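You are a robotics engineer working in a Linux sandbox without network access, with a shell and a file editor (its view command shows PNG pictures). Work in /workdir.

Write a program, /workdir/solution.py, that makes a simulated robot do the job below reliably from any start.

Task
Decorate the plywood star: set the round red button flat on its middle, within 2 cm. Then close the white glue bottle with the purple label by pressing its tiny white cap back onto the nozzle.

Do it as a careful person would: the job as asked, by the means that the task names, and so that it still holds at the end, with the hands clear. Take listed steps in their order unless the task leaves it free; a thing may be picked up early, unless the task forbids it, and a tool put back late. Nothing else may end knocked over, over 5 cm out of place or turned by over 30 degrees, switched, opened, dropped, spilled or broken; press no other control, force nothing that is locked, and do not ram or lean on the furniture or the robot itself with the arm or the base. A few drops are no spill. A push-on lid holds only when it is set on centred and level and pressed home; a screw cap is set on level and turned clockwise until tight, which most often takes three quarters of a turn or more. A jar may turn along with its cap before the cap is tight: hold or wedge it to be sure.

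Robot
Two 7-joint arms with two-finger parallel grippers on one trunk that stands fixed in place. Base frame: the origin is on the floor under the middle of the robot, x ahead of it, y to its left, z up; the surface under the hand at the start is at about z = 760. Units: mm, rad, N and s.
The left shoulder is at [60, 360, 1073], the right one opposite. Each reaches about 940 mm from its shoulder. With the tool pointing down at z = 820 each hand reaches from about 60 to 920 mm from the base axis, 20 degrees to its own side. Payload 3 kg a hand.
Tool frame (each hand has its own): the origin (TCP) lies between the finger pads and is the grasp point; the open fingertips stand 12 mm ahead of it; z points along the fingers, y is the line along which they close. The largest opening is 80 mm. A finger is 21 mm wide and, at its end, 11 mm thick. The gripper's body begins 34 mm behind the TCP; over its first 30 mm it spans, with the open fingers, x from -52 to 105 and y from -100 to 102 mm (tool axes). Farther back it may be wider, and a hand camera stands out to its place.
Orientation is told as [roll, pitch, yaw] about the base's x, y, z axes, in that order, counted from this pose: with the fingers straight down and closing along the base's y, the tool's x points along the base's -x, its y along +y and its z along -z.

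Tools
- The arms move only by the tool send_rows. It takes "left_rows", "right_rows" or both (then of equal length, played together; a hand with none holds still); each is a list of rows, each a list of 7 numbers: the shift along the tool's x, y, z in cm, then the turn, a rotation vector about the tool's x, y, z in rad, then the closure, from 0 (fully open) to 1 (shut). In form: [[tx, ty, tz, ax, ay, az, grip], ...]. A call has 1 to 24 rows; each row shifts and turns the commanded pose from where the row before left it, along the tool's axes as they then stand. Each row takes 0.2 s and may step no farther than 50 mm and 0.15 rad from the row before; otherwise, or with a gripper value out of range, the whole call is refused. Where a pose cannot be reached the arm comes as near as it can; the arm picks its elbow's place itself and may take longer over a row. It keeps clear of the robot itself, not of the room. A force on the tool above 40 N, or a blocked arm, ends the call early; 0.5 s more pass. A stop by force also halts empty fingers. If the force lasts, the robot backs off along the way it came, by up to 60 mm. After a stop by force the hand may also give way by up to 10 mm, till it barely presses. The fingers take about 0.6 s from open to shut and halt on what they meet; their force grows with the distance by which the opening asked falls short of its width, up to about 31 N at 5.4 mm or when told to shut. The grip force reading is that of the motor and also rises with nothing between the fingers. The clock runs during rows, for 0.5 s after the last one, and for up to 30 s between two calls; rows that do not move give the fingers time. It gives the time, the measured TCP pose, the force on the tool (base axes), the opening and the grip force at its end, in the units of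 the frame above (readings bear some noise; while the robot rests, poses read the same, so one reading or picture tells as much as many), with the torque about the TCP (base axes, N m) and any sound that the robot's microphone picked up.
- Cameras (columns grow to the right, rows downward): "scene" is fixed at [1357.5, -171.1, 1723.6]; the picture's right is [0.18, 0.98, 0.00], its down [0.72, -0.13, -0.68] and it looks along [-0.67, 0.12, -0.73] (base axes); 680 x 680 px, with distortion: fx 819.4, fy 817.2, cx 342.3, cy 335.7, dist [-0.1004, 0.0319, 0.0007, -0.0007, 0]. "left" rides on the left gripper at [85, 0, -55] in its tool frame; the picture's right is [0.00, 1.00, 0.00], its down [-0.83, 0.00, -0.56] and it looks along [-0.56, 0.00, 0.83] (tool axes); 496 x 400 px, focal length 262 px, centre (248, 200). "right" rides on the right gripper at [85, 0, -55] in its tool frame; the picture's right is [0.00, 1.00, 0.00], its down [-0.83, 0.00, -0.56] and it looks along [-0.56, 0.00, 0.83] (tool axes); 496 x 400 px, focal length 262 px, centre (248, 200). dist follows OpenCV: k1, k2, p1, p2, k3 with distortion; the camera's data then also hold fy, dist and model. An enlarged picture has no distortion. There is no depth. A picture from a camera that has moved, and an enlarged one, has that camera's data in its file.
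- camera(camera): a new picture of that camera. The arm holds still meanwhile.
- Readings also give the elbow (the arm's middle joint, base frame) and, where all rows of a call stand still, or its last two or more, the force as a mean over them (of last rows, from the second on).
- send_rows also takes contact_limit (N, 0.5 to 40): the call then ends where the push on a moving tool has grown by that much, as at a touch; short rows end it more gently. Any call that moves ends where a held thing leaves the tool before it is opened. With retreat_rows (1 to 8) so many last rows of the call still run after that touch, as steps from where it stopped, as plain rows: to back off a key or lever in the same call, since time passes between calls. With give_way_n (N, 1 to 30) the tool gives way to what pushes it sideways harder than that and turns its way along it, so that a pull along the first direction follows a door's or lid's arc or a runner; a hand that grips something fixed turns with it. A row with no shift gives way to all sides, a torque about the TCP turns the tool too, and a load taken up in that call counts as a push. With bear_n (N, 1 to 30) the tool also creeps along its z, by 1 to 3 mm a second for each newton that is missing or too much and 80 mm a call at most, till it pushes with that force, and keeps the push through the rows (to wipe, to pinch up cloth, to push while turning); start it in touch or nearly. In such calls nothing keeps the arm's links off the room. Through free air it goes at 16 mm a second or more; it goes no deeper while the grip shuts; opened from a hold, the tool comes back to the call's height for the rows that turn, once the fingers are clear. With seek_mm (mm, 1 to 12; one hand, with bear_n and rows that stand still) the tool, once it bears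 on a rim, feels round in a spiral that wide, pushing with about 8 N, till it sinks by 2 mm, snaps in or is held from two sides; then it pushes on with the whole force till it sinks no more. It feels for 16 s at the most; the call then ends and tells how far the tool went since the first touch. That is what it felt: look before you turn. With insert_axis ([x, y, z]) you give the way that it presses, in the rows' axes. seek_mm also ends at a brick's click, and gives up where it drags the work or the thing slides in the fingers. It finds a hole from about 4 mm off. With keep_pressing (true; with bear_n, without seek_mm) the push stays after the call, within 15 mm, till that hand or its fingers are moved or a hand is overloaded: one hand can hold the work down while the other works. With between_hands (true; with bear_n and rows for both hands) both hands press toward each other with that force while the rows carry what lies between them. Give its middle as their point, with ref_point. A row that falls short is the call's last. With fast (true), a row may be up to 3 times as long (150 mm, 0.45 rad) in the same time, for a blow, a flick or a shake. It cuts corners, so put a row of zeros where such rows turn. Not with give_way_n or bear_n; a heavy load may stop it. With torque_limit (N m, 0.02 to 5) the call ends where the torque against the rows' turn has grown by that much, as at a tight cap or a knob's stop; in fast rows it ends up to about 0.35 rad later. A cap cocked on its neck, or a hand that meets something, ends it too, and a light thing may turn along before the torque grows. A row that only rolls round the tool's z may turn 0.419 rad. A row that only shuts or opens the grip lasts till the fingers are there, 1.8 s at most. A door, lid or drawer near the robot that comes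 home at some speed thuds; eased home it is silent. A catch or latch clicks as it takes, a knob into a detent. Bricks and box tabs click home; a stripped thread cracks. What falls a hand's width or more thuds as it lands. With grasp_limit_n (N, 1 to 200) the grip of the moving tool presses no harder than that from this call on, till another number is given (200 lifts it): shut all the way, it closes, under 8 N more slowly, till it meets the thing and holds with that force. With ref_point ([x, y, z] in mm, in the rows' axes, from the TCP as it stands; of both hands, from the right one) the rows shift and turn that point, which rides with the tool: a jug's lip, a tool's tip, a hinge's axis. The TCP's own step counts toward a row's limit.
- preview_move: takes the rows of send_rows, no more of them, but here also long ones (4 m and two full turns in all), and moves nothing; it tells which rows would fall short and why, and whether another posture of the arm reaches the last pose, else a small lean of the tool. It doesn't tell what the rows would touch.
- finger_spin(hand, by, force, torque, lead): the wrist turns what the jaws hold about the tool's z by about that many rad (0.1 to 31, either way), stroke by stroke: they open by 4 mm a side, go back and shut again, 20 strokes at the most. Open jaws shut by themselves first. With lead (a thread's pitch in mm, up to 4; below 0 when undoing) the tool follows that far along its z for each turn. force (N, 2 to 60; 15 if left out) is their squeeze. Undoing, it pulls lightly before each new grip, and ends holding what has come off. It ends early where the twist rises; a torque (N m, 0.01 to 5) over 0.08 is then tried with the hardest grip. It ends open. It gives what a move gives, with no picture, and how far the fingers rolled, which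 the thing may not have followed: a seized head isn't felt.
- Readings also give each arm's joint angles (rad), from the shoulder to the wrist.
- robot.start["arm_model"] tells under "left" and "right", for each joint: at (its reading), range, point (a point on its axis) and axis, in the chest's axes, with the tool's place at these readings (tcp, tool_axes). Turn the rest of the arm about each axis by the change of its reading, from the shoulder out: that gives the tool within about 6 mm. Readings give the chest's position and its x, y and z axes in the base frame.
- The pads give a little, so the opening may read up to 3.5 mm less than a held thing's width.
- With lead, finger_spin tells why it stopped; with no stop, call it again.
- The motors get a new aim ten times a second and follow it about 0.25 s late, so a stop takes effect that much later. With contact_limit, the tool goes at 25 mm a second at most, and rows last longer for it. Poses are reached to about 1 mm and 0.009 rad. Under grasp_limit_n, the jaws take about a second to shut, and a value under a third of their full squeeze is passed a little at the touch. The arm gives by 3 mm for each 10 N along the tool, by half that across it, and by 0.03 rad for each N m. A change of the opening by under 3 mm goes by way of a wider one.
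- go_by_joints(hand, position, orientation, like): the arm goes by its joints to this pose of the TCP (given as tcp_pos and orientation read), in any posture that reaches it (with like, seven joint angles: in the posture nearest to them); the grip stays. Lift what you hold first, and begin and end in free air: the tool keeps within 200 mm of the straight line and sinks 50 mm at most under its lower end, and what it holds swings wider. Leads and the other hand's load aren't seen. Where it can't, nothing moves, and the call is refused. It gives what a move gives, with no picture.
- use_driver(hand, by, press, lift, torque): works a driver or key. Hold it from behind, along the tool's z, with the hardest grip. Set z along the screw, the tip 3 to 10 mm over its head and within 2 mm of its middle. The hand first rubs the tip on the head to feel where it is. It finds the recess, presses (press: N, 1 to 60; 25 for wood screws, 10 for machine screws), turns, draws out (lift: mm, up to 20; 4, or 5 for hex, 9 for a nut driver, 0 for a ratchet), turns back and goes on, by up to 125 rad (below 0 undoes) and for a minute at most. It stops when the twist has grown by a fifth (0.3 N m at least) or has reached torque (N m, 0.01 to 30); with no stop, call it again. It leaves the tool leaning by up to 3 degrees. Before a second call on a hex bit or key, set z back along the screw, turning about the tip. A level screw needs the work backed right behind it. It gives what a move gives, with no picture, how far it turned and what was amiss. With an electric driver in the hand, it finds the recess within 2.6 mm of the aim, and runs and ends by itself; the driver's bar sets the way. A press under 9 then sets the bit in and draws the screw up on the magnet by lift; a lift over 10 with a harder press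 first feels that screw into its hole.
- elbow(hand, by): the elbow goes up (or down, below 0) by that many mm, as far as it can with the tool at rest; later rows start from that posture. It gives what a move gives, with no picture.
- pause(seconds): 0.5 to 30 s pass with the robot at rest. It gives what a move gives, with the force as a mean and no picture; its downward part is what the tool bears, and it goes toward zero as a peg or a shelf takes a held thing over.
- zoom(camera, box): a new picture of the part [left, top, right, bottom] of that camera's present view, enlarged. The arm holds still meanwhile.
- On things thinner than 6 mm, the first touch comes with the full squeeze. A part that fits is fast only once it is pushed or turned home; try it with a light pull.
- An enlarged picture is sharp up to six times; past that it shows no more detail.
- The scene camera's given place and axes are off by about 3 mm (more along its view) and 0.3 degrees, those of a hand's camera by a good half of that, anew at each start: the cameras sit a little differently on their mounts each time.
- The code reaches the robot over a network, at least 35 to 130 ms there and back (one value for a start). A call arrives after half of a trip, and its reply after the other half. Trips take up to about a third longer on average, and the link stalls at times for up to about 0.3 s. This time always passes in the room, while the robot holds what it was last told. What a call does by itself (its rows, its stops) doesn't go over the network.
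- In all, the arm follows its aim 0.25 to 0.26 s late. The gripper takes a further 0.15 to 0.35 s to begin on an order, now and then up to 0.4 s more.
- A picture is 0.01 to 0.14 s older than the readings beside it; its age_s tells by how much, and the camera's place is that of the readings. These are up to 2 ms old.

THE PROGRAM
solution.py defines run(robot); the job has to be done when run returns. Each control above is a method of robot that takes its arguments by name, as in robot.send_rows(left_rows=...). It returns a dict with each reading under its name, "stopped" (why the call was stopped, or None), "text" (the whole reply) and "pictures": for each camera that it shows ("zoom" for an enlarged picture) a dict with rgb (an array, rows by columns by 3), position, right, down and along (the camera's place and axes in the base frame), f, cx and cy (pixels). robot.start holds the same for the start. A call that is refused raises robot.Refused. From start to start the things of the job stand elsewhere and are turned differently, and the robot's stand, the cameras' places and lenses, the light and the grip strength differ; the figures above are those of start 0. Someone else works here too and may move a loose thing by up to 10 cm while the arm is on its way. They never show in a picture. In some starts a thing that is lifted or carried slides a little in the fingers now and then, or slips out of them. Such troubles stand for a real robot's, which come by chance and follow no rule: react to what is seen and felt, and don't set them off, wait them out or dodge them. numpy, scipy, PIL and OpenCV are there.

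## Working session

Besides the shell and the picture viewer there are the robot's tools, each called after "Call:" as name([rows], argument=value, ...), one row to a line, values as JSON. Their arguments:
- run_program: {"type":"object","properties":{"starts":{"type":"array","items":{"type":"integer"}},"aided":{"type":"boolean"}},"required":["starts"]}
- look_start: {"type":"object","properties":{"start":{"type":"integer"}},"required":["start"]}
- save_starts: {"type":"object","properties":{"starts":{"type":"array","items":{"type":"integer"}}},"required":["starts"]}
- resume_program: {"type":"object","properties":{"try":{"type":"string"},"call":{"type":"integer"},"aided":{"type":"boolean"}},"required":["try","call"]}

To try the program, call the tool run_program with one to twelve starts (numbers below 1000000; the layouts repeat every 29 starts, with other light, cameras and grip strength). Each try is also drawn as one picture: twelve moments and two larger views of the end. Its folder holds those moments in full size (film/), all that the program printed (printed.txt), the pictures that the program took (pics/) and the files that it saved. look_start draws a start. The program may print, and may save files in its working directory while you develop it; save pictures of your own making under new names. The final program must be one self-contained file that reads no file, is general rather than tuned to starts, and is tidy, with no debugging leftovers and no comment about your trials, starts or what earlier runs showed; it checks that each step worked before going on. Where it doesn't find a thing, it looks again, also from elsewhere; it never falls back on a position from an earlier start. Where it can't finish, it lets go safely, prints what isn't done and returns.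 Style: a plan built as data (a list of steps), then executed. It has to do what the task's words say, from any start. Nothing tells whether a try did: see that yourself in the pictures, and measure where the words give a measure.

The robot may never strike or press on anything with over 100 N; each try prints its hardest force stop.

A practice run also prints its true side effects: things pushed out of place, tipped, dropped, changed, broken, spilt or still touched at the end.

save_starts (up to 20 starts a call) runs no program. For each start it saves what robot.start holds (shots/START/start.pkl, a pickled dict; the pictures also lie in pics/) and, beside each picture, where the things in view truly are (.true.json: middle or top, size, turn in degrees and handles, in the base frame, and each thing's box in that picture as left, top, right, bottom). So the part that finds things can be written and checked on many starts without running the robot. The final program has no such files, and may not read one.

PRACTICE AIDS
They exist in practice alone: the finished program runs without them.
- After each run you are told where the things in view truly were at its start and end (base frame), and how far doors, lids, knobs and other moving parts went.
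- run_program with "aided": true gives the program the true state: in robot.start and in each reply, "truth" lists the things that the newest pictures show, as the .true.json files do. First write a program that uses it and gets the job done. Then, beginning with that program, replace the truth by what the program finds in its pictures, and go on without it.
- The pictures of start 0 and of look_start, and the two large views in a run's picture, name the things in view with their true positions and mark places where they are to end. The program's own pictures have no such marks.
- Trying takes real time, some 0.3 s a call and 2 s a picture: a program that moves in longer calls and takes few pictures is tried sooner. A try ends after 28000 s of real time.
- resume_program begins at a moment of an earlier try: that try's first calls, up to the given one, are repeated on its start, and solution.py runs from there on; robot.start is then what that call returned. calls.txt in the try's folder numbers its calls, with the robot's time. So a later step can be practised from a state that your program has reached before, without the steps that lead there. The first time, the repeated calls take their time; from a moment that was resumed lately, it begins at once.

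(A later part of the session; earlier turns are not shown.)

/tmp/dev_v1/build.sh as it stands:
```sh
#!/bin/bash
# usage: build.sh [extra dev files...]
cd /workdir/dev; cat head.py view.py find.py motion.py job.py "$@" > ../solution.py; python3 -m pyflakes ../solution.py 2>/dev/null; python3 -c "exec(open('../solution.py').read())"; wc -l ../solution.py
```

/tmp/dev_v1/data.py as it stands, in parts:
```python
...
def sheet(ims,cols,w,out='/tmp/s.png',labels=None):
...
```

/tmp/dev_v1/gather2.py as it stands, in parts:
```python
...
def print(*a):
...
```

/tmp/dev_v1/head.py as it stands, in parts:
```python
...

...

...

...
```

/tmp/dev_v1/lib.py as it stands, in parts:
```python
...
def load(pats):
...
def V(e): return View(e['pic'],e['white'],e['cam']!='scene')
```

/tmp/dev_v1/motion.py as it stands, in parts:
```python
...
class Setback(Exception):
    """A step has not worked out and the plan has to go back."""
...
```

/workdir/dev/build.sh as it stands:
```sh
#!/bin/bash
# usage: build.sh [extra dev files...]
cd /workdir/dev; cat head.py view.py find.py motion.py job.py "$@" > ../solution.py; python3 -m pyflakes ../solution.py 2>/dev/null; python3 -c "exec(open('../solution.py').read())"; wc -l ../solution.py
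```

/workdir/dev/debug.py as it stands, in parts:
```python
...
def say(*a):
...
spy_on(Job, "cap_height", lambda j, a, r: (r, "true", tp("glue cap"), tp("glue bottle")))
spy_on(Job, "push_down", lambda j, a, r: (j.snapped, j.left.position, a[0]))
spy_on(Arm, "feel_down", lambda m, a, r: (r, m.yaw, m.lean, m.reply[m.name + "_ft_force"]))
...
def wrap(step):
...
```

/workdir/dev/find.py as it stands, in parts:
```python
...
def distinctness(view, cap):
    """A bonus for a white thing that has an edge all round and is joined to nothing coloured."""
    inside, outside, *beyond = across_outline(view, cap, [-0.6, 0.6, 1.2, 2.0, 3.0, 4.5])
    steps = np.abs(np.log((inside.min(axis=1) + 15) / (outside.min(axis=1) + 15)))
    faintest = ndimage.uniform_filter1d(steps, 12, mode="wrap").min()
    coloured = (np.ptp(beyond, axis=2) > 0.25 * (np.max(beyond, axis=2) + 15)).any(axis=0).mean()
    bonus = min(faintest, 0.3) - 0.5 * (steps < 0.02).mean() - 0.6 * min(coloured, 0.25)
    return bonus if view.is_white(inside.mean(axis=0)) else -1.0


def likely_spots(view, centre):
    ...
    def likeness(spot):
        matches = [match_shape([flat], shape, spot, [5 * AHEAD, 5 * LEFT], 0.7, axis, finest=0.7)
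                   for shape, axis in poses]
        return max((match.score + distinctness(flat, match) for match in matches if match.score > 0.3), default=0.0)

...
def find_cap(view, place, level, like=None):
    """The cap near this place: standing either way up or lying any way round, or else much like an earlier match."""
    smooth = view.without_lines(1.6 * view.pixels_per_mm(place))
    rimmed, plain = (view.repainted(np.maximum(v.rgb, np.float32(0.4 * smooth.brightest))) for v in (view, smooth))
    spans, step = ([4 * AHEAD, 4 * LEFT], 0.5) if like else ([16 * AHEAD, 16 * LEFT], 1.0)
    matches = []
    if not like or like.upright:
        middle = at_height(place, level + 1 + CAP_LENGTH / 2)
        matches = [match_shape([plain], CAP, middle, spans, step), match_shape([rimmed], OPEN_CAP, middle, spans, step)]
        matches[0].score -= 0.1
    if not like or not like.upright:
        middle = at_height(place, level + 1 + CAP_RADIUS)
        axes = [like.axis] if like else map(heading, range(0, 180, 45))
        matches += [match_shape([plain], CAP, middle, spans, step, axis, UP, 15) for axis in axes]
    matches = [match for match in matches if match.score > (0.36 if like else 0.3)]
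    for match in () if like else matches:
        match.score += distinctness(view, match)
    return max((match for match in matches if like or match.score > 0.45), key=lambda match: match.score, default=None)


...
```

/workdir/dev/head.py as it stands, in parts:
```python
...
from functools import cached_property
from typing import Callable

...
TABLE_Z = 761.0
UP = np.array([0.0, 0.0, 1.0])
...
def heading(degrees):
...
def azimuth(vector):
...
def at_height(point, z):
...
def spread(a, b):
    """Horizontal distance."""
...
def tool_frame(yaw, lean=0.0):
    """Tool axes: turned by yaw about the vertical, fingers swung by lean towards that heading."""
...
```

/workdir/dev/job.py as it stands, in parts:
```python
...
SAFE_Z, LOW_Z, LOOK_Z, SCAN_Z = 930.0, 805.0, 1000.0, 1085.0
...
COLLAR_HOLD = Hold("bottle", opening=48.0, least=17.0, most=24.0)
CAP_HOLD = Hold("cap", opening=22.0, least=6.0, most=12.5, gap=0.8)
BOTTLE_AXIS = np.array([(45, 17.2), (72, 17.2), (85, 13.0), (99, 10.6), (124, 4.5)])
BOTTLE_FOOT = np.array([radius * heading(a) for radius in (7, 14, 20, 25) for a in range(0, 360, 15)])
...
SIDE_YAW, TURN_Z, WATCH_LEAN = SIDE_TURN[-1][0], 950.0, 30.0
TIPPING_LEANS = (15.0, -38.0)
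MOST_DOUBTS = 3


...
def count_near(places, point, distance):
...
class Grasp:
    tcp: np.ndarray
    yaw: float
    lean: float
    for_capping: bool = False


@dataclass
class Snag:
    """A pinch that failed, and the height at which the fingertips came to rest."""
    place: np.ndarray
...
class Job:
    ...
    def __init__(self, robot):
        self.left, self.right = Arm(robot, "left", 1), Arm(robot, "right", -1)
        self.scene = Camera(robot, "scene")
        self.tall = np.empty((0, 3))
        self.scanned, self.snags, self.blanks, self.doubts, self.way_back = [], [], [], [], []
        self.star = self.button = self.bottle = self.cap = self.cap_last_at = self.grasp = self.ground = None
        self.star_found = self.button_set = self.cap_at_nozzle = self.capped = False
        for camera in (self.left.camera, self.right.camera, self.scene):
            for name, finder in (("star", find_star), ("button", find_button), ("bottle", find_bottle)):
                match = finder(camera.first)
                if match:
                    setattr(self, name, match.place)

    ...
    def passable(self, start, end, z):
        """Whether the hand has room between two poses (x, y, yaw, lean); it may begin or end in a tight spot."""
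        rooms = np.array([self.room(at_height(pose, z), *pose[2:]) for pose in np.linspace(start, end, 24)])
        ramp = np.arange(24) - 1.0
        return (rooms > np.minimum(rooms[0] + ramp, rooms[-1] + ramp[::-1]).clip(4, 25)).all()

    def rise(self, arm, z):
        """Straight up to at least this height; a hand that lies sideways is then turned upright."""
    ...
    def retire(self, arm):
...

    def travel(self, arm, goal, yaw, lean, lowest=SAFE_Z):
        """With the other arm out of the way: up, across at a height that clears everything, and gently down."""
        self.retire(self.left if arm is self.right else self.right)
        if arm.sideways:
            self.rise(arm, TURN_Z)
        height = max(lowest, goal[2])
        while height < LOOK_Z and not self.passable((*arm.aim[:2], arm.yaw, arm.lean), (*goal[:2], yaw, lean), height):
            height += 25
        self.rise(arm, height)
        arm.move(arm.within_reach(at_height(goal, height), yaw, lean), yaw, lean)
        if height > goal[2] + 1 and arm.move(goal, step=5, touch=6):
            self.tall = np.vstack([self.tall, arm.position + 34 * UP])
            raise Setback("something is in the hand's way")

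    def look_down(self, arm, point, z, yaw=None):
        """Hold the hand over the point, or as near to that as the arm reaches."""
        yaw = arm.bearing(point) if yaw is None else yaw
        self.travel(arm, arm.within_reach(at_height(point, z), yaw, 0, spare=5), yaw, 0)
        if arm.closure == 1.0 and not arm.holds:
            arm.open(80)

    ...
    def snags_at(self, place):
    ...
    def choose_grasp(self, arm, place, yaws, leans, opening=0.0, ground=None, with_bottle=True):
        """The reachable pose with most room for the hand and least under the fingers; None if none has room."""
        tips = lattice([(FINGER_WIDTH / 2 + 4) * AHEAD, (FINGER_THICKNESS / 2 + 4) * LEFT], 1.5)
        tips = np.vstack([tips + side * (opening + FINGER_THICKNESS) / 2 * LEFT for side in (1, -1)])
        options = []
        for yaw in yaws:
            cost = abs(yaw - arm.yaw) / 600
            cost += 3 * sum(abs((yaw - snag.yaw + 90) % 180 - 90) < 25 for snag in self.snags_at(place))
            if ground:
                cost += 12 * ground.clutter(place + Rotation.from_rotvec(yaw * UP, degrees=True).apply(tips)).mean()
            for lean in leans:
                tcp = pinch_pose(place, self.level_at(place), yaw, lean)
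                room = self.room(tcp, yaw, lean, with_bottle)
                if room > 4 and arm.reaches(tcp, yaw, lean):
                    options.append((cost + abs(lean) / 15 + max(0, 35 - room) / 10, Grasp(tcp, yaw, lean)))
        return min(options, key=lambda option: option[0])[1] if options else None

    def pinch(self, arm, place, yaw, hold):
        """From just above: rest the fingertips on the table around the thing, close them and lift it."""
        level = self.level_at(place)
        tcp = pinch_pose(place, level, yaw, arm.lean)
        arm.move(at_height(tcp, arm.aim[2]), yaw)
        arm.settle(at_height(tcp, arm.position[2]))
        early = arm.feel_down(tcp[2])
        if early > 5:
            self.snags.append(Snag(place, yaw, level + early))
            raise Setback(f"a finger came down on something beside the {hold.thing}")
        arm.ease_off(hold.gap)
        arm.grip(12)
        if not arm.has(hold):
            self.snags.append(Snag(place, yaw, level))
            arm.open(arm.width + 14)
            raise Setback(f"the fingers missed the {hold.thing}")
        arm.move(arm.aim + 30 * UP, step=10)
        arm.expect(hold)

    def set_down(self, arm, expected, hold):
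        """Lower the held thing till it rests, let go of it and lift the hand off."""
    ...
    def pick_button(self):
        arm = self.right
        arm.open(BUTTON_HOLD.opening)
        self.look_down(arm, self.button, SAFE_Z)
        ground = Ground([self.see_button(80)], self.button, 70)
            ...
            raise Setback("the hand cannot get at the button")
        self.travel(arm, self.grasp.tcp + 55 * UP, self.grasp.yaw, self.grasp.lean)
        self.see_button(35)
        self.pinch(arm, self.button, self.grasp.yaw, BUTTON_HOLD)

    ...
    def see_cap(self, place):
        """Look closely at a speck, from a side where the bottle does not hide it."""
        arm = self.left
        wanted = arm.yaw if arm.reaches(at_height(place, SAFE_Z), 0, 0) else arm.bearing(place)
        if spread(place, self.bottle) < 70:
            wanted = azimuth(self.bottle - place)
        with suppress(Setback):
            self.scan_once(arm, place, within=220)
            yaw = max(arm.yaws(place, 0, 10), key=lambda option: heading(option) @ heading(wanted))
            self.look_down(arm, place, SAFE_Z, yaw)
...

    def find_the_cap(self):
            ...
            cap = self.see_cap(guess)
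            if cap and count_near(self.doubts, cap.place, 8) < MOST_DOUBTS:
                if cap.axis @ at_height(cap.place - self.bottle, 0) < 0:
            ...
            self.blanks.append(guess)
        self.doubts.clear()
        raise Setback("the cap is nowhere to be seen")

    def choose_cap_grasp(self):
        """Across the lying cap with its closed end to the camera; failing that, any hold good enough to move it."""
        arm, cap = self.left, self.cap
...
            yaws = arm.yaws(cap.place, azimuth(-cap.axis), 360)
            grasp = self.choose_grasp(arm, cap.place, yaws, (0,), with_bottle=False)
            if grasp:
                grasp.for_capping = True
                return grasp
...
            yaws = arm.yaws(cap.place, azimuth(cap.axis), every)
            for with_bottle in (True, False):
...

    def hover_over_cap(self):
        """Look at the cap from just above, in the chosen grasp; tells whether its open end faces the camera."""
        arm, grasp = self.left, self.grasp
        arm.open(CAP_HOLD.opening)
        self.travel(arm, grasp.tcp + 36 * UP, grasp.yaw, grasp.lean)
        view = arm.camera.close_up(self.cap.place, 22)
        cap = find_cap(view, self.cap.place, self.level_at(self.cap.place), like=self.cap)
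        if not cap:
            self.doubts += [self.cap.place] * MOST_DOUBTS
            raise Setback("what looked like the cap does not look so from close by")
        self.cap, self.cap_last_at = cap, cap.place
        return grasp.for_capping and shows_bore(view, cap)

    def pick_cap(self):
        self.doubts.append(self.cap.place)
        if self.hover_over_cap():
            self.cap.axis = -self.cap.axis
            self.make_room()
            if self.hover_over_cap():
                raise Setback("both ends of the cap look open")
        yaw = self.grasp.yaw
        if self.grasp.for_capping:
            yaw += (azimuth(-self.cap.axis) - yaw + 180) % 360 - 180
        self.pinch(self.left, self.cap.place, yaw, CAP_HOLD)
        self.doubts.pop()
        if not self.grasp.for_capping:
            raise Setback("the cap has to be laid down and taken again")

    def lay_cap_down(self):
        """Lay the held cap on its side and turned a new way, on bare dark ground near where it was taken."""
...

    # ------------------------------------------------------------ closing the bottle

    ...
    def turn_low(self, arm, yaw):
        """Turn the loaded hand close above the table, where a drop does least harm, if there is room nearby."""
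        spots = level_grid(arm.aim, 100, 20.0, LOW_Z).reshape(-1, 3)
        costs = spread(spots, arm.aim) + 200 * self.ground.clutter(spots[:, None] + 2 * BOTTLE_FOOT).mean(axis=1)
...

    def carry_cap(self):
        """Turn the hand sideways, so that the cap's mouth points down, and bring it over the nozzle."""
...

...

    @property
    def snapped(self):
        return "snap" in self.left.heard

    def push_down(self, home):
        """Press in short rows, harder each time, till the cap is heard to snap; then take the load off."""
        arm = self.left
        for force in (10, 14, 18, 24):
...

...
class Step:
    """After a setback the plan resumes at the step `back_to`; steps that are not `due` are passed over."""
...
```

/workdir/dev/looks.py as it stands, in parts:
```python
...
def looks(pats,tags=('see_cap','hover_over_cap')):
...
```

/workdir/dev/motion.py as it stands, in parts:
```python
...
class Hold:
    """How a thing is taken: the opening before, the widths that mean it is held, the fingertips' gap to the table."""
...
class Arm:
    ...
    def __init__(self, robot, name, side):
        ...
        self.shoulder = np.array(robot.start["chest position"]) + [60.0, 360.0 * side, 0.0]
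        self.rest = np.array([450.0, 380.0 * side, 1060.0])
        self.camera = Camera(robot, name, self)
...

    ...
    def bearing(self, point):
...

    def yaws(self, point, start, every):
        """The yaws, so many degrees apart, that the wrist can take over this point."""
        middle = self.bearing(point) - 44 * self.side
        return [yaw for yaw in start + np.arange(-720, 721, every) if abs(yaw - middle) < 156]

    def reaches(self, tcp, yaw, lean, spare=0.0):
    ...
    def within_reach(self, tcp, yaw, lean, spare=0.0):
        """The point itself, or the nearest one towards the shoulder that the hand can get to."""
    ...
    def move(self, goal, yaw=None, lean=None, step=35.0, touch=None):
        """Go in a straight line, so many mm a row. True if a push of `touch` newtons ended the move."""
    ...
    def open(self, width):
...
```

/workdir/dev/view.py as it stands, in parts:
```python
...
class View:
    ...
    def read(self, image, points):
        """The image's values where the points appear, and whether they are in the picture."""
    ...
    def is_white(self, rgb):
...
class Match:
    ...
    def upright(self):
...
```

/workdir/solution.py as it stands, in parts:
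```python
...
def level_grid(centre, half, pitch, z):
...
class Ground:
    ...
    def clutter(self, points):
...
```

```bash
cd /workdir; cat > dev/prev.py <<'E'

# ======== reach experiments
def exp(job):
    arm = job.left; robot = arm.robot.r
    def rows_to(goal, yaw, lean, n=8):
        rows, aim, axes, begin = [], arm.aim, arm.aim_axes, np.array([arm.yaw, arm.lean])
        for share in np.arange(1, n + 1) / n:
            p = arm.aim + share * (goal - arm.aim); A = tool_frame(*(begin + share * (np.array([yaw, lean]) - begin)))
            rows.append([*((p - aim) @ axes / 10), *Rotation.from_matrix(axes.T @ A).as_rotvec(), 0.0]); aim, axes = p, A
        return [[float(v) for v in r] for r in rows]
    def go(g, y, l):
        g = np.array(g, float)
        pv = robot.preview_move(left_rows=rows_to(g, y, l))["text"]
        try: arm.move(g, y, l); ok = "ok"
        except Setback as e: ok = "SB " + " | ".join(x for x in arm.reply["text"].split("\n") if "short" in x)[:200]
        say(g, y, l, "model", arm.reaches(g, y, l), ok, round(arm.yaw), round(arm.bearing(arm.aim)), str(arm.reply["left_joint angles"]), "PV", pv[:130])
        return ok == "ok"
    for g, y, l in (((824, 168, 930), -14, 0), ((823.7, 168.7, 930), -213.75, -38), ((824, 168, 930), -14, 0), ((824.6, 168.4, 930), 86, -38), ((824, 168, 930), -14, 0)):
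        go(g, y, l)
    rng = np.random.default_rng(0)
    for i in range(50):
        p = np.array([rng.uniform(480, 820), rng.uniform(-130, 330), 930.0])
        wanted = arm.yaw if i % 6 else rng.uniform(0, 360)
        yaw = max(arm.yaws(p, 0, 10), key=lambda option: heading(option) @ heading(wanted))
        go(arm.within_reach(p, yaw, 0, 5), yaw, 0)
PLAN = [wrap(Step("exp", exp, tries=1))]
GIVING_UP = []
E
dev/build.sh debug.py prev.py
```

```text
1527 ../solution.py
```

Call:
run_program(starts=[0], aided=true)

```text
start 0: the program ran to its end; ended at 149 s after 116 calls; force stops 0; side effects: none; picture: runs/023_start0/film.png
truly, at the start (base frame, mm): button middle [665.0, -157.0, 762.0], turned 100.0 degrees; plywood star middle [750.0, -4.0, 763.0], turned 14.0 degrees; glue bottle middle [719.0, 129.0, 823.0], turned 60.0 degrees; elf right lower leg middle [561.0, 254.0, 763.0], turned to 0.0 degrees (shut 0.0, open 45.0); cutting mat middle [550.0, 250.0, 761.0], turned -90.0 degrees; elf right thigh middle [616.0, 279.0, 763.0], turned to 0.0 degrees (shut 0.0, open 40.0); white card middle [559.0, 106.0, 762.0]; pick-up tool middle [562.0, 90.0, 768.0], turned -20.0 degrees; elf left lower leg middle [530.0, 349.0, 763.0], turned to -0.0 degrees (shut 0.0, open -45.0); elf left thigh middle [595.0, 351.0, 763.0], turned to -0.0 degrees (shut 0.0, open -40.0); elf right forearm middle [698.0, 242.0, 763.0], turned to 0.0 degrees (shut 0.0, open 80.0); pick-up tool cap middle [544.0, 40.0, 768.0], turned -20.0 degrees; elf right upper arm middle [731.0, 287.0, 763.0], turned to 0.0 degrees (shut 0.0, open 60.0); glue cap middle [742.0, 136.0, 766.0], turned -70.0 degrees; tweezers middle [558.0, -14.0, 767.0], turned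 -35.0 degrees; elf left forearm middle [654.0, 436.0, 763.0], turned to -0.0 degrees (shut 0.0, open -80.0)
truly, at the end (base frame, mm): button middle [665.0, -157.0, 762.0], turned 100.0 degrees; plywood star middle [750.0, -4.0, 763.0], turned 14.0 degrees; glue bottle middle [719.0, 129.0, 823.0], turned 60.0 degrees; pen pot middle [895.0, -10.0, 809.0], turned -90.0 degrees; postal scale middle [837.0, -200.0, 769.0], turned -90.0 degrees; tweezers leaf middle [558.0, -23.0, 767.0], turned to -0.0 degrees (shut 0.0, open 5.0); postal scale tare button middle [751.0, -255.0, 779.0], slid to -0.0 (shut 0.0, open 2.0); tweezers middle [558.0, -14.0, 767.0], turned -35.0 degrees; stud pot lid middle [572.0, -189.0, 764.0], turned -90.0 degrees; glue cap middle [742.0, 136.0, 766.0], turned -70.0 degrees; pick-up tool cap middle [544.0, 40.0, 768.0], turned -20.0 degrees; stud pot middle [522.0, -134.0, 769.0], turned -90.0 degrees; pick-up tool middle [562.0, 90.0, 768.0], turned -20.0 degrees; gift tag middle [675.0, -285.0, 761.0], turned -94.0 degrees; dial middle [905.0, 120.0, 808.0], turned to 0.0 degrees (shut 0.0, open 355.0); white card middle [559.0, 106.0, 762.0]
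truly, parts that move: elf right lower leg turns from 0 (shut) to 45 (open) degrees: 0 at the start, 0 to 0 on the way, 0 at the end; elf right thigh turns from 0 (shut) to 40 (open) degrees: 0 at the start, 0 to 0 on the way, 0 at the end; elf left lower leg turns from 0 (shut) to -45 (open) degrees: -0 at the start, -0 to -0 on the way, -0 at the end; elf left thigh turns from 0 (shut) to -40 (open) degrees: -0 at the start, -0 to -0 on the way, -0 at the end; elf right forearm turns from 0 (shut) to 80 (open) degrees: 0 at the start, 0 to 0 on the way, 0 at the end; elf right upper arm turns from 0 (shut) to 60 (open) degrees: 0 at the start, 0 to 0 on the way, 0 at the end; elf left forearm turns from 0 (shut) to -80 (open) degrees: -0 at the start, -0 to -0 on the way, -0 at the end; dial turns from 0 (shut) to 355 (open) degrees: 0 at the start, 0 to 0 on the way, 0 at the end
Not done: the button is not set on the star.
Not done: the glue bottle is not closed.
```

```bash
cd /workdir; grep model runs/023_start0/notes.txt | awk 'NR<=5 || /SB/ || /would/' | tr -s ' ' | cut -c1-420 | head -24; grep -c model runs/023_start0/notes.txt
```

```text
[824. 168. 930.] -14 0 model True ok -14 -14 [0.195, 0.951, 0.087, 0.965, -0.075, 1.225, 0.031] PV every row is in reach
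[823.7 168.7 930. ] -213.75 -38 model True SB left hand out of reach, approached as far as the arm can: row 3 (row 3: the arm is stretched; short by 2.0 mm and 0.122 rad) -64 -14 [0.274, 1.216, 0.012, 0.471, -0.131, 1.559, -0.836] PV left hand would fall short: row 2, 3 (row 2: the arm is stretched; short by 2.0 mm and 0.279 rad; another posture of the arm reach
[824. 168. 930.] -14 0 model True ok -14 -14 [0.297, 0.983, -0.098, 0.915, 0.084, 1.248, -0.023] PV every row is in reach
[824.6 168.4 930. ] 86 -38 model True SB left hand out of reach, approached as far as the arm can: row 1 (row 1: the arm is stretched; short by 1.0 mm and 0.105 rad) 1 -14 [0.267, 1.21, -0.093, 0.48, 0.108, 1.55, 0.246] PV left hand would fall short: row 2, 3, 4, 5, 6, 7, 8 (row 2: the arm is stretched; short by 2.0 mm and 0.227 rad; another posture o
[824. 168. 930.] -14 0 model True ok -14 -14 [0.251, 0.988, -0.009, 0.902, 0.009, 1.253, -0.005] PV every row is in reach
[547.5 -88.3 930. ] -220 0 model True ok -220 -43 [-0.002, 0.691, 0.881, 1.744, -0.623, 1.014, -2.721] PV left hand would fall short: row 8 (row 8: the arm would meet the other arm; short by 6.0 mm and 0.0 rad; no clear posture reaches 
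55
```

```bash
cd /workdir; cat > /tmp/a.py <<'E'
exec(open('/workdir/dev/lib.py').read())
L=load(('021_start24',))
prev=None
for e in L:
    p,A,w=e['pose']['left']
    if 640<e['call']<900 and e['tag'] in('see_cap','overview') and (p[0]>700 and p[1]<180): print(e['call'],p.round(),round(azimuth(np.cross(A[:,1],UP))),round(azimuth(p-[60,360,0])),end=' | ')
ims=[pickle.load(open(f'/workdir/shots/{n}/start.pkl','rb'))['pictures']['right']['rgb'] for n in (0,5,28)]
sheet(ims,3,496)
E
python3 /tmp/a.py
```

```text
657 [ 754.  125. 1000.] -170 -19 | 659 [783. 159. 930.] -170 -16 | 661 [782. 147. 930.] -170 -16 | 678 [793.  64. 930.] -20 -22 | 687 [773.  26. 929.] -20 -25 | 691 [715.  95. 929.] -20 -22 | 693 [764.   0. 931.] -30 -27 | 696 [ 807.  154. 1001.] -15 -15 | 698 [794.  68. 930.] -20 -22 | 700 [796.  92. 930.] -20 -20 | 702 [786.  50. 930.] -20 -23 | 711 [795. 171. 932.] 0 -14 | 742 [ 753.  126. 1001.] -170 -19 | 778 [ 755.  125. 1000.] -170 -19 | 780 [780.  98. 932.] -170 -20 | 796 [706. 114. 932.] -20 -21 | 798 [747. 122. 931.] -20 -19 | 803 [776. 172. 930.] -20 -15 | 814 [773.  88. 929.] -20 -21 | 816 [769. 114. 928.] -20 -19 | 819 [802. 150. 999.] -16 -16 | 827 [798. 172. 929.] 0 -14 | 873 [ 754.  128. 1002.] -170 -18 | 893 [707. 116. 929.] 160 -21 | 899 [706.  98. 930.] -20 -22 | 
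```

View /tmp/s.png

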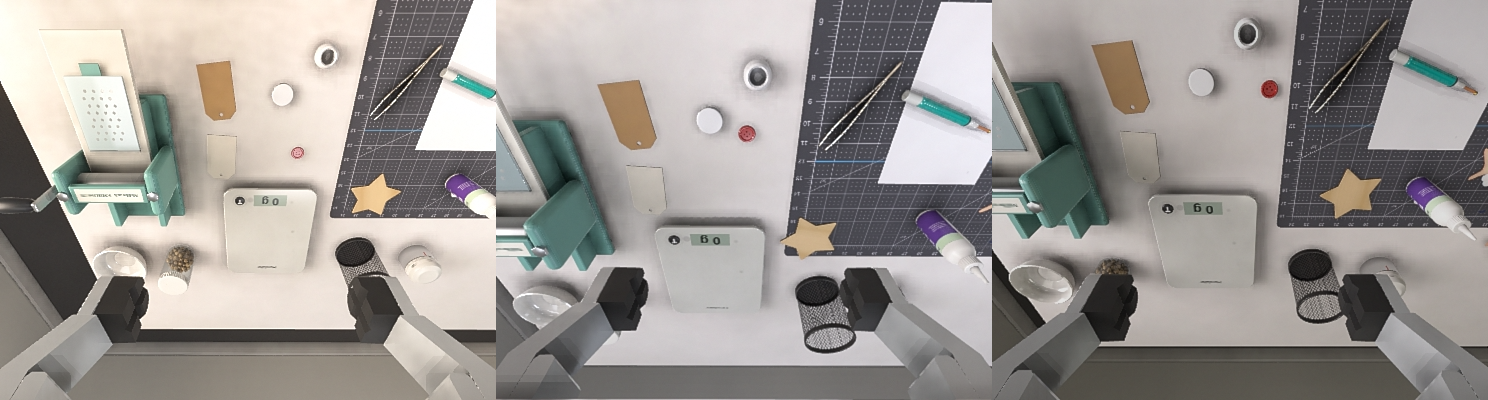

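```bash
cd /workdir; python3 - <<'E'
p='dev/motion.py'; s=open(p).read()
def rep(a,b):
    global s
    assert s.count(a)==1,a
    s=s.replace(a,b)
rep('np.array([450.0, 380.0 * side, 1060.0])','np.array([430.0, 450.0 * side, 1060.0])')
rep('''    def yaws(self, point, start, every):
        """The yaws, so many degrees apart, that the wrist can take over this point."""
        middle = self.bearing(point) - 44 * self.side
        return [yaw for yaw in start + np.arange(-720, 721, every) if abs(yaw - middle) < 156]
''','''    def twist(self, point, yaw):
        """How far this yaw over the point is from the middle of the wrist's range."""
        return abs(yaw - self.bearing(point) + 44 * self.side)

    def yaws(self, point, start, every, most_twist=156):
        """The yaws, so many degrees apart, that the wrist can take over this point."""
        return [yaw for yaw in start + np.arange(-720, 721, every) if self.twist(point, yaw) < most_twist]
''')
open(p,'w').write(s)
p='dev/job.py'; s=open(p).read()
a=s.index('    def travel(self'); b=s.index('    def look_down(')
s=s[:a]+'''    def cross(self, arm, goal, yaw, lean, lowest):
        """Up, across at a height that clears everything, and gently down."""
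        height = max(lowest, goal[2])
        while height < LOOK_Z and not self.passable((*arm.aim[:2], arm.yaw, arm.lean), (*goal[:2], yaw, lean), height):
            height += 25
        self.rise(arm, height)
        arm.move(arm.within_reach(at_height(goal, height), yaw, lean), yaw, lean)
        if height > goal[2] + 1 and arm.move(goal, step=5, touch=6):
            self.tall = np.vstack([self.tall, arm.position + 34 * UP])
            raise Setback("something is in the hand's way")

    def travel(self, arm, goal, yaw, lean, lowest=SAFE_Z):
        """Go to a pose with the other arm out of the way. Far out, the hand is turned while it is upright."""
        self.retire(self.left if arm is self.right else self.right)
        if arm.sideways:
            self.rise(arm, TURN_Z)
        path = np.linspace((*arm.aim[:2], arm.yaw, arm.lean), (*goal[:2], yaw, lean), 12)
        if not all(arm.reaches(at_height(pose, goal[2]), *pose[2:], spare=-5) for pose in path[1:-1]):
            for pose in (path[0], path[-1]):
                self.cross(arm, arm.within_reach(at_height(pose, SAFE_Z), 0, 0, spare=20), pose[2], 0, lowest)
        self.cross(arm, goal, yaw, lean, lowest)

'''+s[b:]
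rep('''            cost = abs(yaw - arm.yaw) / 600
''','''            cost = abs(yaw - arm.yaw) / 600 + max(0, arm.twist(place, yaw) - 125) / 40
''')
rep('''    def pinch(self, arm, place, yaw, hold):''','''    def hover(self, arm, place, height):
        """Bring the hand so far above the chosen grasp. A pose that it cannot get to is remembered."""
        try:
            self.travel(arm, self.grasp.tcp + height * UP, self.grasp.yaw, self.grasp.lean)
        except Setback:
            self.snags.append(Snag(place, self.grasp.yaw, TABLE_Z))
            raise

    def pinch(self, arm, place, yaw, hold):''')
rep('''        self.travel(arm, self.grasp.tcp + 55 * UP, self.grasp.yaw, self.grasp.lean)
''','''        self.hover(arm, self.button, 55)
''')
rep('''        arm, grasp = self.left, self.grasp
        arm.open(CAP_HOLD.opening)
        self.travel(arm, grasp.tcp + 36 * UP, grasp.yaw, grasp.lean)
''','''        arm = self.left
        arm.open(CAP_HOLD.opening)
        self.hover(arm, self.cap.place, 36)
''')
rep("return grasp.for_capping and shows_bore","return self.grasp.for_capping and shows_bore")
rep("            self.doubts += [self.cap.place] * MOST_DOUBTS\n","            self.decoys.append(self.cap.place)\n")
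rep("        self.doubts.append(self.cap.place)\n        if self.hover","        if self.hover")
rep('''            if self.hover_over_cap():
                raise Setback("both ends of the cap look open")
''','''            if self.hover_over_cap():
                self.snags.append(Snag(self.cap.place, self.grasp.yaw, TABLE_Z))
                raise Setback("both ends of the cap look open")
''')
rep('''        yaw = self.grasp.yaw
        if self.grasp.for_capping:
            yaw += (azimuth(-self.cap.axis) - yaw + 180) % 360 - 180
        self.pinch(self.left, self.cap.place, yaw, CAP_HOLD)
        self.doubts.pop()
        if not self.grasp.for_capping:
            raise Setback("the cap has to be laid down and taken again")
''','''        yaw = self.grasp.yaw
        if not self.grasp.for_capping:
            self.pinch(self.left, self.cap.place, yaw, ANY_CAP_HOLD)
            raise Setback("the cap has to be laid down and taken again")
        self.pinch(self.left, self.cap.place, yaw + (azimuth(-self.cap.axis) - yaw + 180) % 360 - 180, CAP_HOLD)
''')
rep("if cap and count_near(self.doubts, cap.place, 8) < MOST_DOUBTS:","if cap and not count_near(self.decoys, cap.place, 8) and len(self.snags_at(cap.place)) < 6:")
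rep("self.doubts.clear()","self.decoys.clear()")
rep("self.blanks, self.doubts,","self.blanks, self.decoys,")
rep("MOST_DOUBTS = 3\n","")
rep('''CAP_HOLD = Hold("cap", opening=22.0, least=6.0, most=12.5, gap=0.8)
''','''CAP_HOLD = Hold("cap", opening=22.0, least=6.0, most=9.6, gap=0.8)
ANY_CAP_HOLD = Hold("cap", opening=22.0, least=6.0, most=12.5, gap=0.8)
''')
rep("yaw = max(arm.yaws(place, 0, 10), key=lambda option: heading(option) @ heading(wanted))","yaw = max(arm.yaws(place, 0, 10, 125), key=lambda option: heading(option) @ heading(wanted))")
open(p,'w').write(s)
E
cat > /tmp/hv.py <<'E'
__name__='x'; exec(open('/workdir/dev/looks.py').read())
np.set_printoptions(precision=2,suppress=True,linewidth=170)
L=[e for e in pickle.load(open('/tmp/looks.pkl','rb'))+pickle.load(open('/tmp/looks_old.pkl','rb')) if e['tag']=='hover_over_cap']
P,N=[],[]
for e in L:
    v=V(e); t=e['t']
    if e['off']<10 and e['c'][2]<790:
        ax=heading(t['yaw']+90) if 45<t['tilt']<135 else UP
        m=find_cap(v,e['c']+[1,-1,0],TABLE_Z,Match(e['c'],ax,1))
        P.append((m.score,m.score+distinctness(v,m),e['run'][-2:],e['call']) if m else (0,0,e['run'],e['call']))
    elif e['off']>20:
        ms=[find_cap(v,e['mid'],TABLE_Z,Match(e['mid'],ax,1)) for ax in [UP]+[heading(a) for a in range(0,180,45)]]
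        N+=[(m.score,m.score+distinctness(v,m),e['run'][-2:],e['call']) for m in ms if m]
print(len(P),[(round(float(a),2),round(float(b),2),c,d) for a,b,c,d in sorted(P,key=lambda p:p[1])[:10]]); print(len(N),[(round(float(a),2),round(float(b),2),c,d) for a,b,c,d in sorted(N,key=lambda p:-p[1])[:10]]); print(sorted(round(float(p[0]),2) for p in P)[:10])
E
python3 /tmp/hv.py
```

```text
132 [(0.0, 0.0, '013_start12', 282), (0.0, 0.0, '013_start12', 302), (0.0, 0.0, '013_start12', 322), (0.0, 0.0, '013_start12', 343), (0.0, 0.0, '013_start12', 371), (0.0, 0.0, '013_start12', 391), (0.0, 0.0, '013_start12', 413), (0.0, 0.0, '013_start12', 434), (0.0, 0.0, '013_start12', 454), (0.0, 0.0, '013_start12', 479)]
13 [(0.43, 0.33, '26', 174), (0.42, 0.32, '26', 174), (0.51, 0.31, '21', 448), (0.51, 0.3, '21', 448), (0.46, 0.25, '24', 763), (0.48, 0.24, '24', 189), (0.39, 0.23, '24', 1004), (0.45, 0.22, '24', 236), (0.38, 0.22, '24', 1004), (0.44, 0.2, '24', 642)]
[0.0, 0.0, 0.0, 0.0, 0.0, 0.0, 0.0, 0.0, 0.0, 0.0]
```

```bash
cd /workdir; sed -i "s/    if e\['off'\]<10 and e\['c'\]\[2\]<790:/    if e['run']=='013_start12' and e['call']>265: continue\n    if e['off']<10 and e['c'][2]<790:/" /tmp/hv.py; python3 /tmp/hv.py
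```

```text
92 [(0.41, 0.27, '28', 70), (0.46, 0.39, '13', 138), (0.39, 0.41, '26', 460), (0.49, 0.42, '12', 152), (0.46, 0.42, '11', 279), (0.44, 0.43, '13', 118), (0.46, 0.44, '11', 366), (0.51, 0.45, '13', 111), (0.53, 0.47, '11', 251), (0.46, 0.48, '11', 360)]
13 [(0.43, 0.33, '26', 174), (0.42, 0.32, '26', 174), (0.51, 0.31, '21', 448), (0.51, 0.3, '21', 448), (0.46, 0.25, '24', 763), (0.48, 0.24, '24', 189), (0.39, 0.23, '24', 1004), (0.45, 0.22, '24', 236), (0.38, 0.22, '24', 1004), (0.44, 0.2, '24', 642)]
[0.39, 0.39, 0.41, 0.42, 0.44, 0.45, 0.46, 0.46, 0.46, 0.46]
```

```bash
cd /workdir; python3 - <<'E'
p='dev/find.py'; s=open(p).read()
def rep(a,b):
    global s
    assert s.count(a)==1,a
    s=s.replace(a,b)
rep('''    matches = [match for match in matches if match.score > (0.36 if like else 0.3)]
    for match in () if like else matches:
        match.score += distinctness(view, match)
    return max((match for match in matches if like or match.score > 0.45), key=lambda match: match.score, default=None)
''','''    for match in matches:
        match.score += distinctness(view, match)
    best = max(matches, key=lambda match: match.score)
    return best if best.score > (0.36 if like else 0.45) else None
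''')
rep('''    bonus = min(faintest, 0.3) - 0.5 * (steps < 0.02).mean() - 0.6 * min(coloured, 0.25)
    return bonus if view.is_white(inside.mean(axis=0)) else -1.0
''','''    bonus = min(faintest, 0.3) - 0.5 * (steps < 0.02).mean() - 0.6 * np.clip(min(coloured, 0.65 - coloured), 0, 0.25)
    return bonus if cap.score > 0.3 and view.is_white(inside.mean(axis=0)) else -1.0
''')
rep('''"""A bonus for a white thing that has an edge all round and is joined to nothing coloured."""''','''"""A bonus for a match on a white thing that has an edge all round and is joined to nothing coloured."""''')
rep("return max((match.score + distinctness(flat, match) for match in matches if match.score > 0.3), default=0.0)","return max(0.0, *(match.score + distinctness(flat, match) for match in matches))")
open(p,'w').write(s)
E
cat > dev/evalcap.py <<'E'
import os; os.environ['OMP_NUM_THREADS']='1'
__name__='x'; exec(open('/workdir/dev/looks.py').read()); cv2.setNumThreads(1)
part=int(sys.argv[1]); S=[]
L=sum((pickle.load(open(f,'rb')) for f in sys.argv[2:]),[])
for e in L[part::2]:
    if e['run']=='013_start12' and e['call']>265: continue
    v=V(e); t=e['t']; c=e['c']; hover=e['tag']=='hover_over_cap'; k=(e['run'],e['call'],e['tag'][0])
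    ax=heading(t['yaw']+90) if 45<t['tilt']<135 else UP
    if e['off']<16 and c[2]<790:
        m=find_cap(v,c+[1,-1,0] if hover else e['mid'],TABLE_Z,Match(c,ax,1) if hover else None)
        if not m: print('MISS',k); continue
        ang=np.degrees(np.arccos(min(1,abs(m.axis@ax)))); S.append(m.score)
        if spread(m.place,c)>4 or ang>10: print('OFF',k,round(m.score,2),round(spread(m.place,c),1),round(ang))
    elif not hover:
        m=find_cap(v,e['mid'],TABLE_Z)
        if m and spread(m.place,c)>5: print('FALSE',k,round(m.score,2),m.axis.round(1),m.place.round())
print(np.percentile(S,[0,5,25,50]).round(2))
E
time (python3 dev/evalcap.py 0 /tmp/looks.pkl /tmp/looks_old.pkl & python3 dev/evalcap.py 1 /tmp/looks.pkl /tmp/looks_old.pkl; wait)
```

```text
FALSE ('021_start24', 409, 's') 0.55 [0.3 0.9 0. ] [572. 120. 766.]
FALSE ('021_start26', 251, 's') 0.48 [0.6 0.8 0. ] [635. 105. 766.]
OFF ('013_start13', 66, 'h') 0.83 1.8 15
[0.43 0.54 0.72 0.84]
[0.39 0.42 0.67 0.83]
real	3m36.539s
user	6m41.783s
sys	0m15.043s
```

```bash
cd /workdir; python3 - <<'E'
p='dev/job.py'; s=open(p).read()
a=s.index('    def lay_cap_down(self'); b=s.index('    # ------------------------------------------------------------ closing the bottle')
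s=s[:a]+'''    def bare_spots(self, centre, half, pitch):
        """Places around the centre, the nearest ones on bare dark ground first."""
        spots, table = level_grid(centre, half, pitch, TABLE_Z + 1).reshape(-1, 3), self.scene.first
        costs = spread(spots, centre) / 150 + 20 * self.ground.clutter(spots[:, None] + 1.2 * BOTTLE_FOOT).mean(axis=1)
        costs += table.read(table.rgb, spots)[0].min(axis=1) / table.brightest + 9 * (spread(spots, self.star) < 80)
        return spots[np.argsort(costs)]

    def resting_poses(self):
        """Places and poses to lay the held cap on its side so that it can be taken well, whichever end is open."""
        arm, taken = self.left, self.grasp
        lean = sum(TIPPING_LEANS) - taken.lean if self.cap.upright else 0.0
        skew = 0.0 if self.cap.upright else azimuth(self.cap.axis) - taken.yaw
        for spot in self.bare_spots(taken.tcp, 192, 12.0):
            if arm.reaches(spot, 0, 0, spare=40) and not self.snags_at(spot):
                yaws = [yaw for yaw in arm.yaws(spot, taken.yaw, 15, 145)
                        if all(self.capping_grasp(spot, heading(yaw + skew + end), 140) for end in (0, 180))]
                pose = self.choose_grasp(arm, spot, yaws, (lean,))
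                if pose:
                    yield spot, pose

    def lay_cap_down(self):
        arm, options = self.left, list(islice(self.resting_poses(), 40))
        if not options:
            raise Setback("there is no free place to lay the cap")
        low_ways = (option for option in options if self.passable(arm.stance, option[1].stance, LOW_Z))
        spot, pose = next(low_ways, options[0])
        self.cap_at_nozzle, self.cap_last_at = False, spot
        self.snags.append(Snag(spot, pose.yaw, TABLE_Z))
        self.travel(arm, pose.tcp + 30 * UP, pose.yaw, pose.lean, lowest=LOW_Z)
        self.set_down(arm, pose.tcp[2], CAP_HOLD)
        self.snags.pop()

'''+s[b:]
def rep(a,b):
    global s
    assert s.count(a)==1,a
    s=s.replace(a,b)
rep('''    def choose_cap_grasp(self):
        """Across the lying cap with its closed end to the camera; failing that, any hold good enough to move it."""
        arm, cap = self.left, self.cap
        if not self.cap.upright and len(self.snags_at(cap.place)) < 2:
            yaws = arm.yaws(cap.place, azimuth(-cap.axis), 360)
            grasp = self.choose_grasp(arm, cap.place, yaws, (0,), with_bottle=False)
            if grasp:
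                grasp.for_capping = True
                return grasp
        leans = TIPPING_LEANS if self.cap.upright else (0, 15, -15, -27, -38)
        for every in (15,) if self.cap.upright else (90, 15):
''','''    def capping_grasp(self, place, closed_end, most_twist=156):
        """The grasp across a lying cap that has its closed end towards the camera; the bottle may have to move."""
        yaws = self.left.yaws(place, azimuth(-closed_end), 360, most_twist)
        return self.choose_grasp(self.left, place, yaws, (0,), with_bottle=False)

    def choose_cap_grasp(self):
        """The grasp for capping; failing that, any hold good enough to move the cap."""
        arm, cap = self.left, self.cap
        grasp = not cap.upright and len(self.snags_at(cap.place)) < 2 and self.capping_grasp(cap.place, cap.axis)
        if grasp:
            grasp.for_capping = True
            return grasp
        leans = TIPPING_LEANS if cap.upright else (0, 15, -15, -27, -38)
        for every in (15,) if cap.upright else (90, 15):
''')
rep('''    for_capping: bool = False
''','''    for_capping: bool = False

    @property
    def stance(self):
        return *self.tcp[:2], self.yaw, self.lean
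''')
rep('''not self.passable((*arm.aim[:2], arm.yaw, arm.lean), (*goal[:2], yaw, lean), height)''','''not self.passable(arm.stance, (*goal[:2], yaw, lean), height)''')
rep('''np.linspace((*arm.aim[:2], arm.yaw, arm.lean), (*goal[:2], yaw, lean), 12)''','''np.linspace(arm.stance, (*goal[:2], yaw, lean), 12)''')
rep('''between two poses (x, y, yaw, lean); it may''','''between two stances; it may''')
a=s.index('        spots = level_grid(arm.aim, 100, 20.0, LOW_Z)'); b=s.index('    def carry_cap(')
s=s[:a]+'''        for spot in self.bare_spots(arm.aim, 100, 20.0):
            there, turned = (*spot[:2], arm.yaw, 0), (*spot[:2], yaw, 0)
            if (arm.reaches(spot, 0, 0, spare=10) and self.passable(there, turned, LOW_Z)
                    and self.passable(arm.stance, there, LOW_Z)):
                arm.move(at_height(spot, LOW_Z), step=20)
                arm.move(at_height(spot, LOW_Z), yaw)
                return

'''+s[b:]
open(p,'w').write(s)
p='dev/motion.py'; s=open(p).read()
rep('''    @property
    def sideways(self):''','''    @property
    def stance(self):
        """Place and posture of the hand, without its height."""
        return *self.aim[:2], self.yaw, self.lean

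    @property
    def sideways(self):''')
open(p,'w').write(s)
p='dev/head.py'; s=open(p).read()
rep("from typing import","from itertools import islice\nfrom typing import")
open(p,'w').write(s)
E
sed -i 's/^spy_on(Job, "push_down"/spy_on(Job, "turn_low", lambda j, a, r: (j.left.position, j.left.yaw))\nspy_on(Job, "push_down"/' dev/debug.py
dev/build.sh debug.py; python3 -c "
import ast,sys; ast.parse(open('solution.py').read())"; python3 -m pyflakes solution.py
```

```text
1541 ../solution.py
python3.13: No module named pyflakes
```

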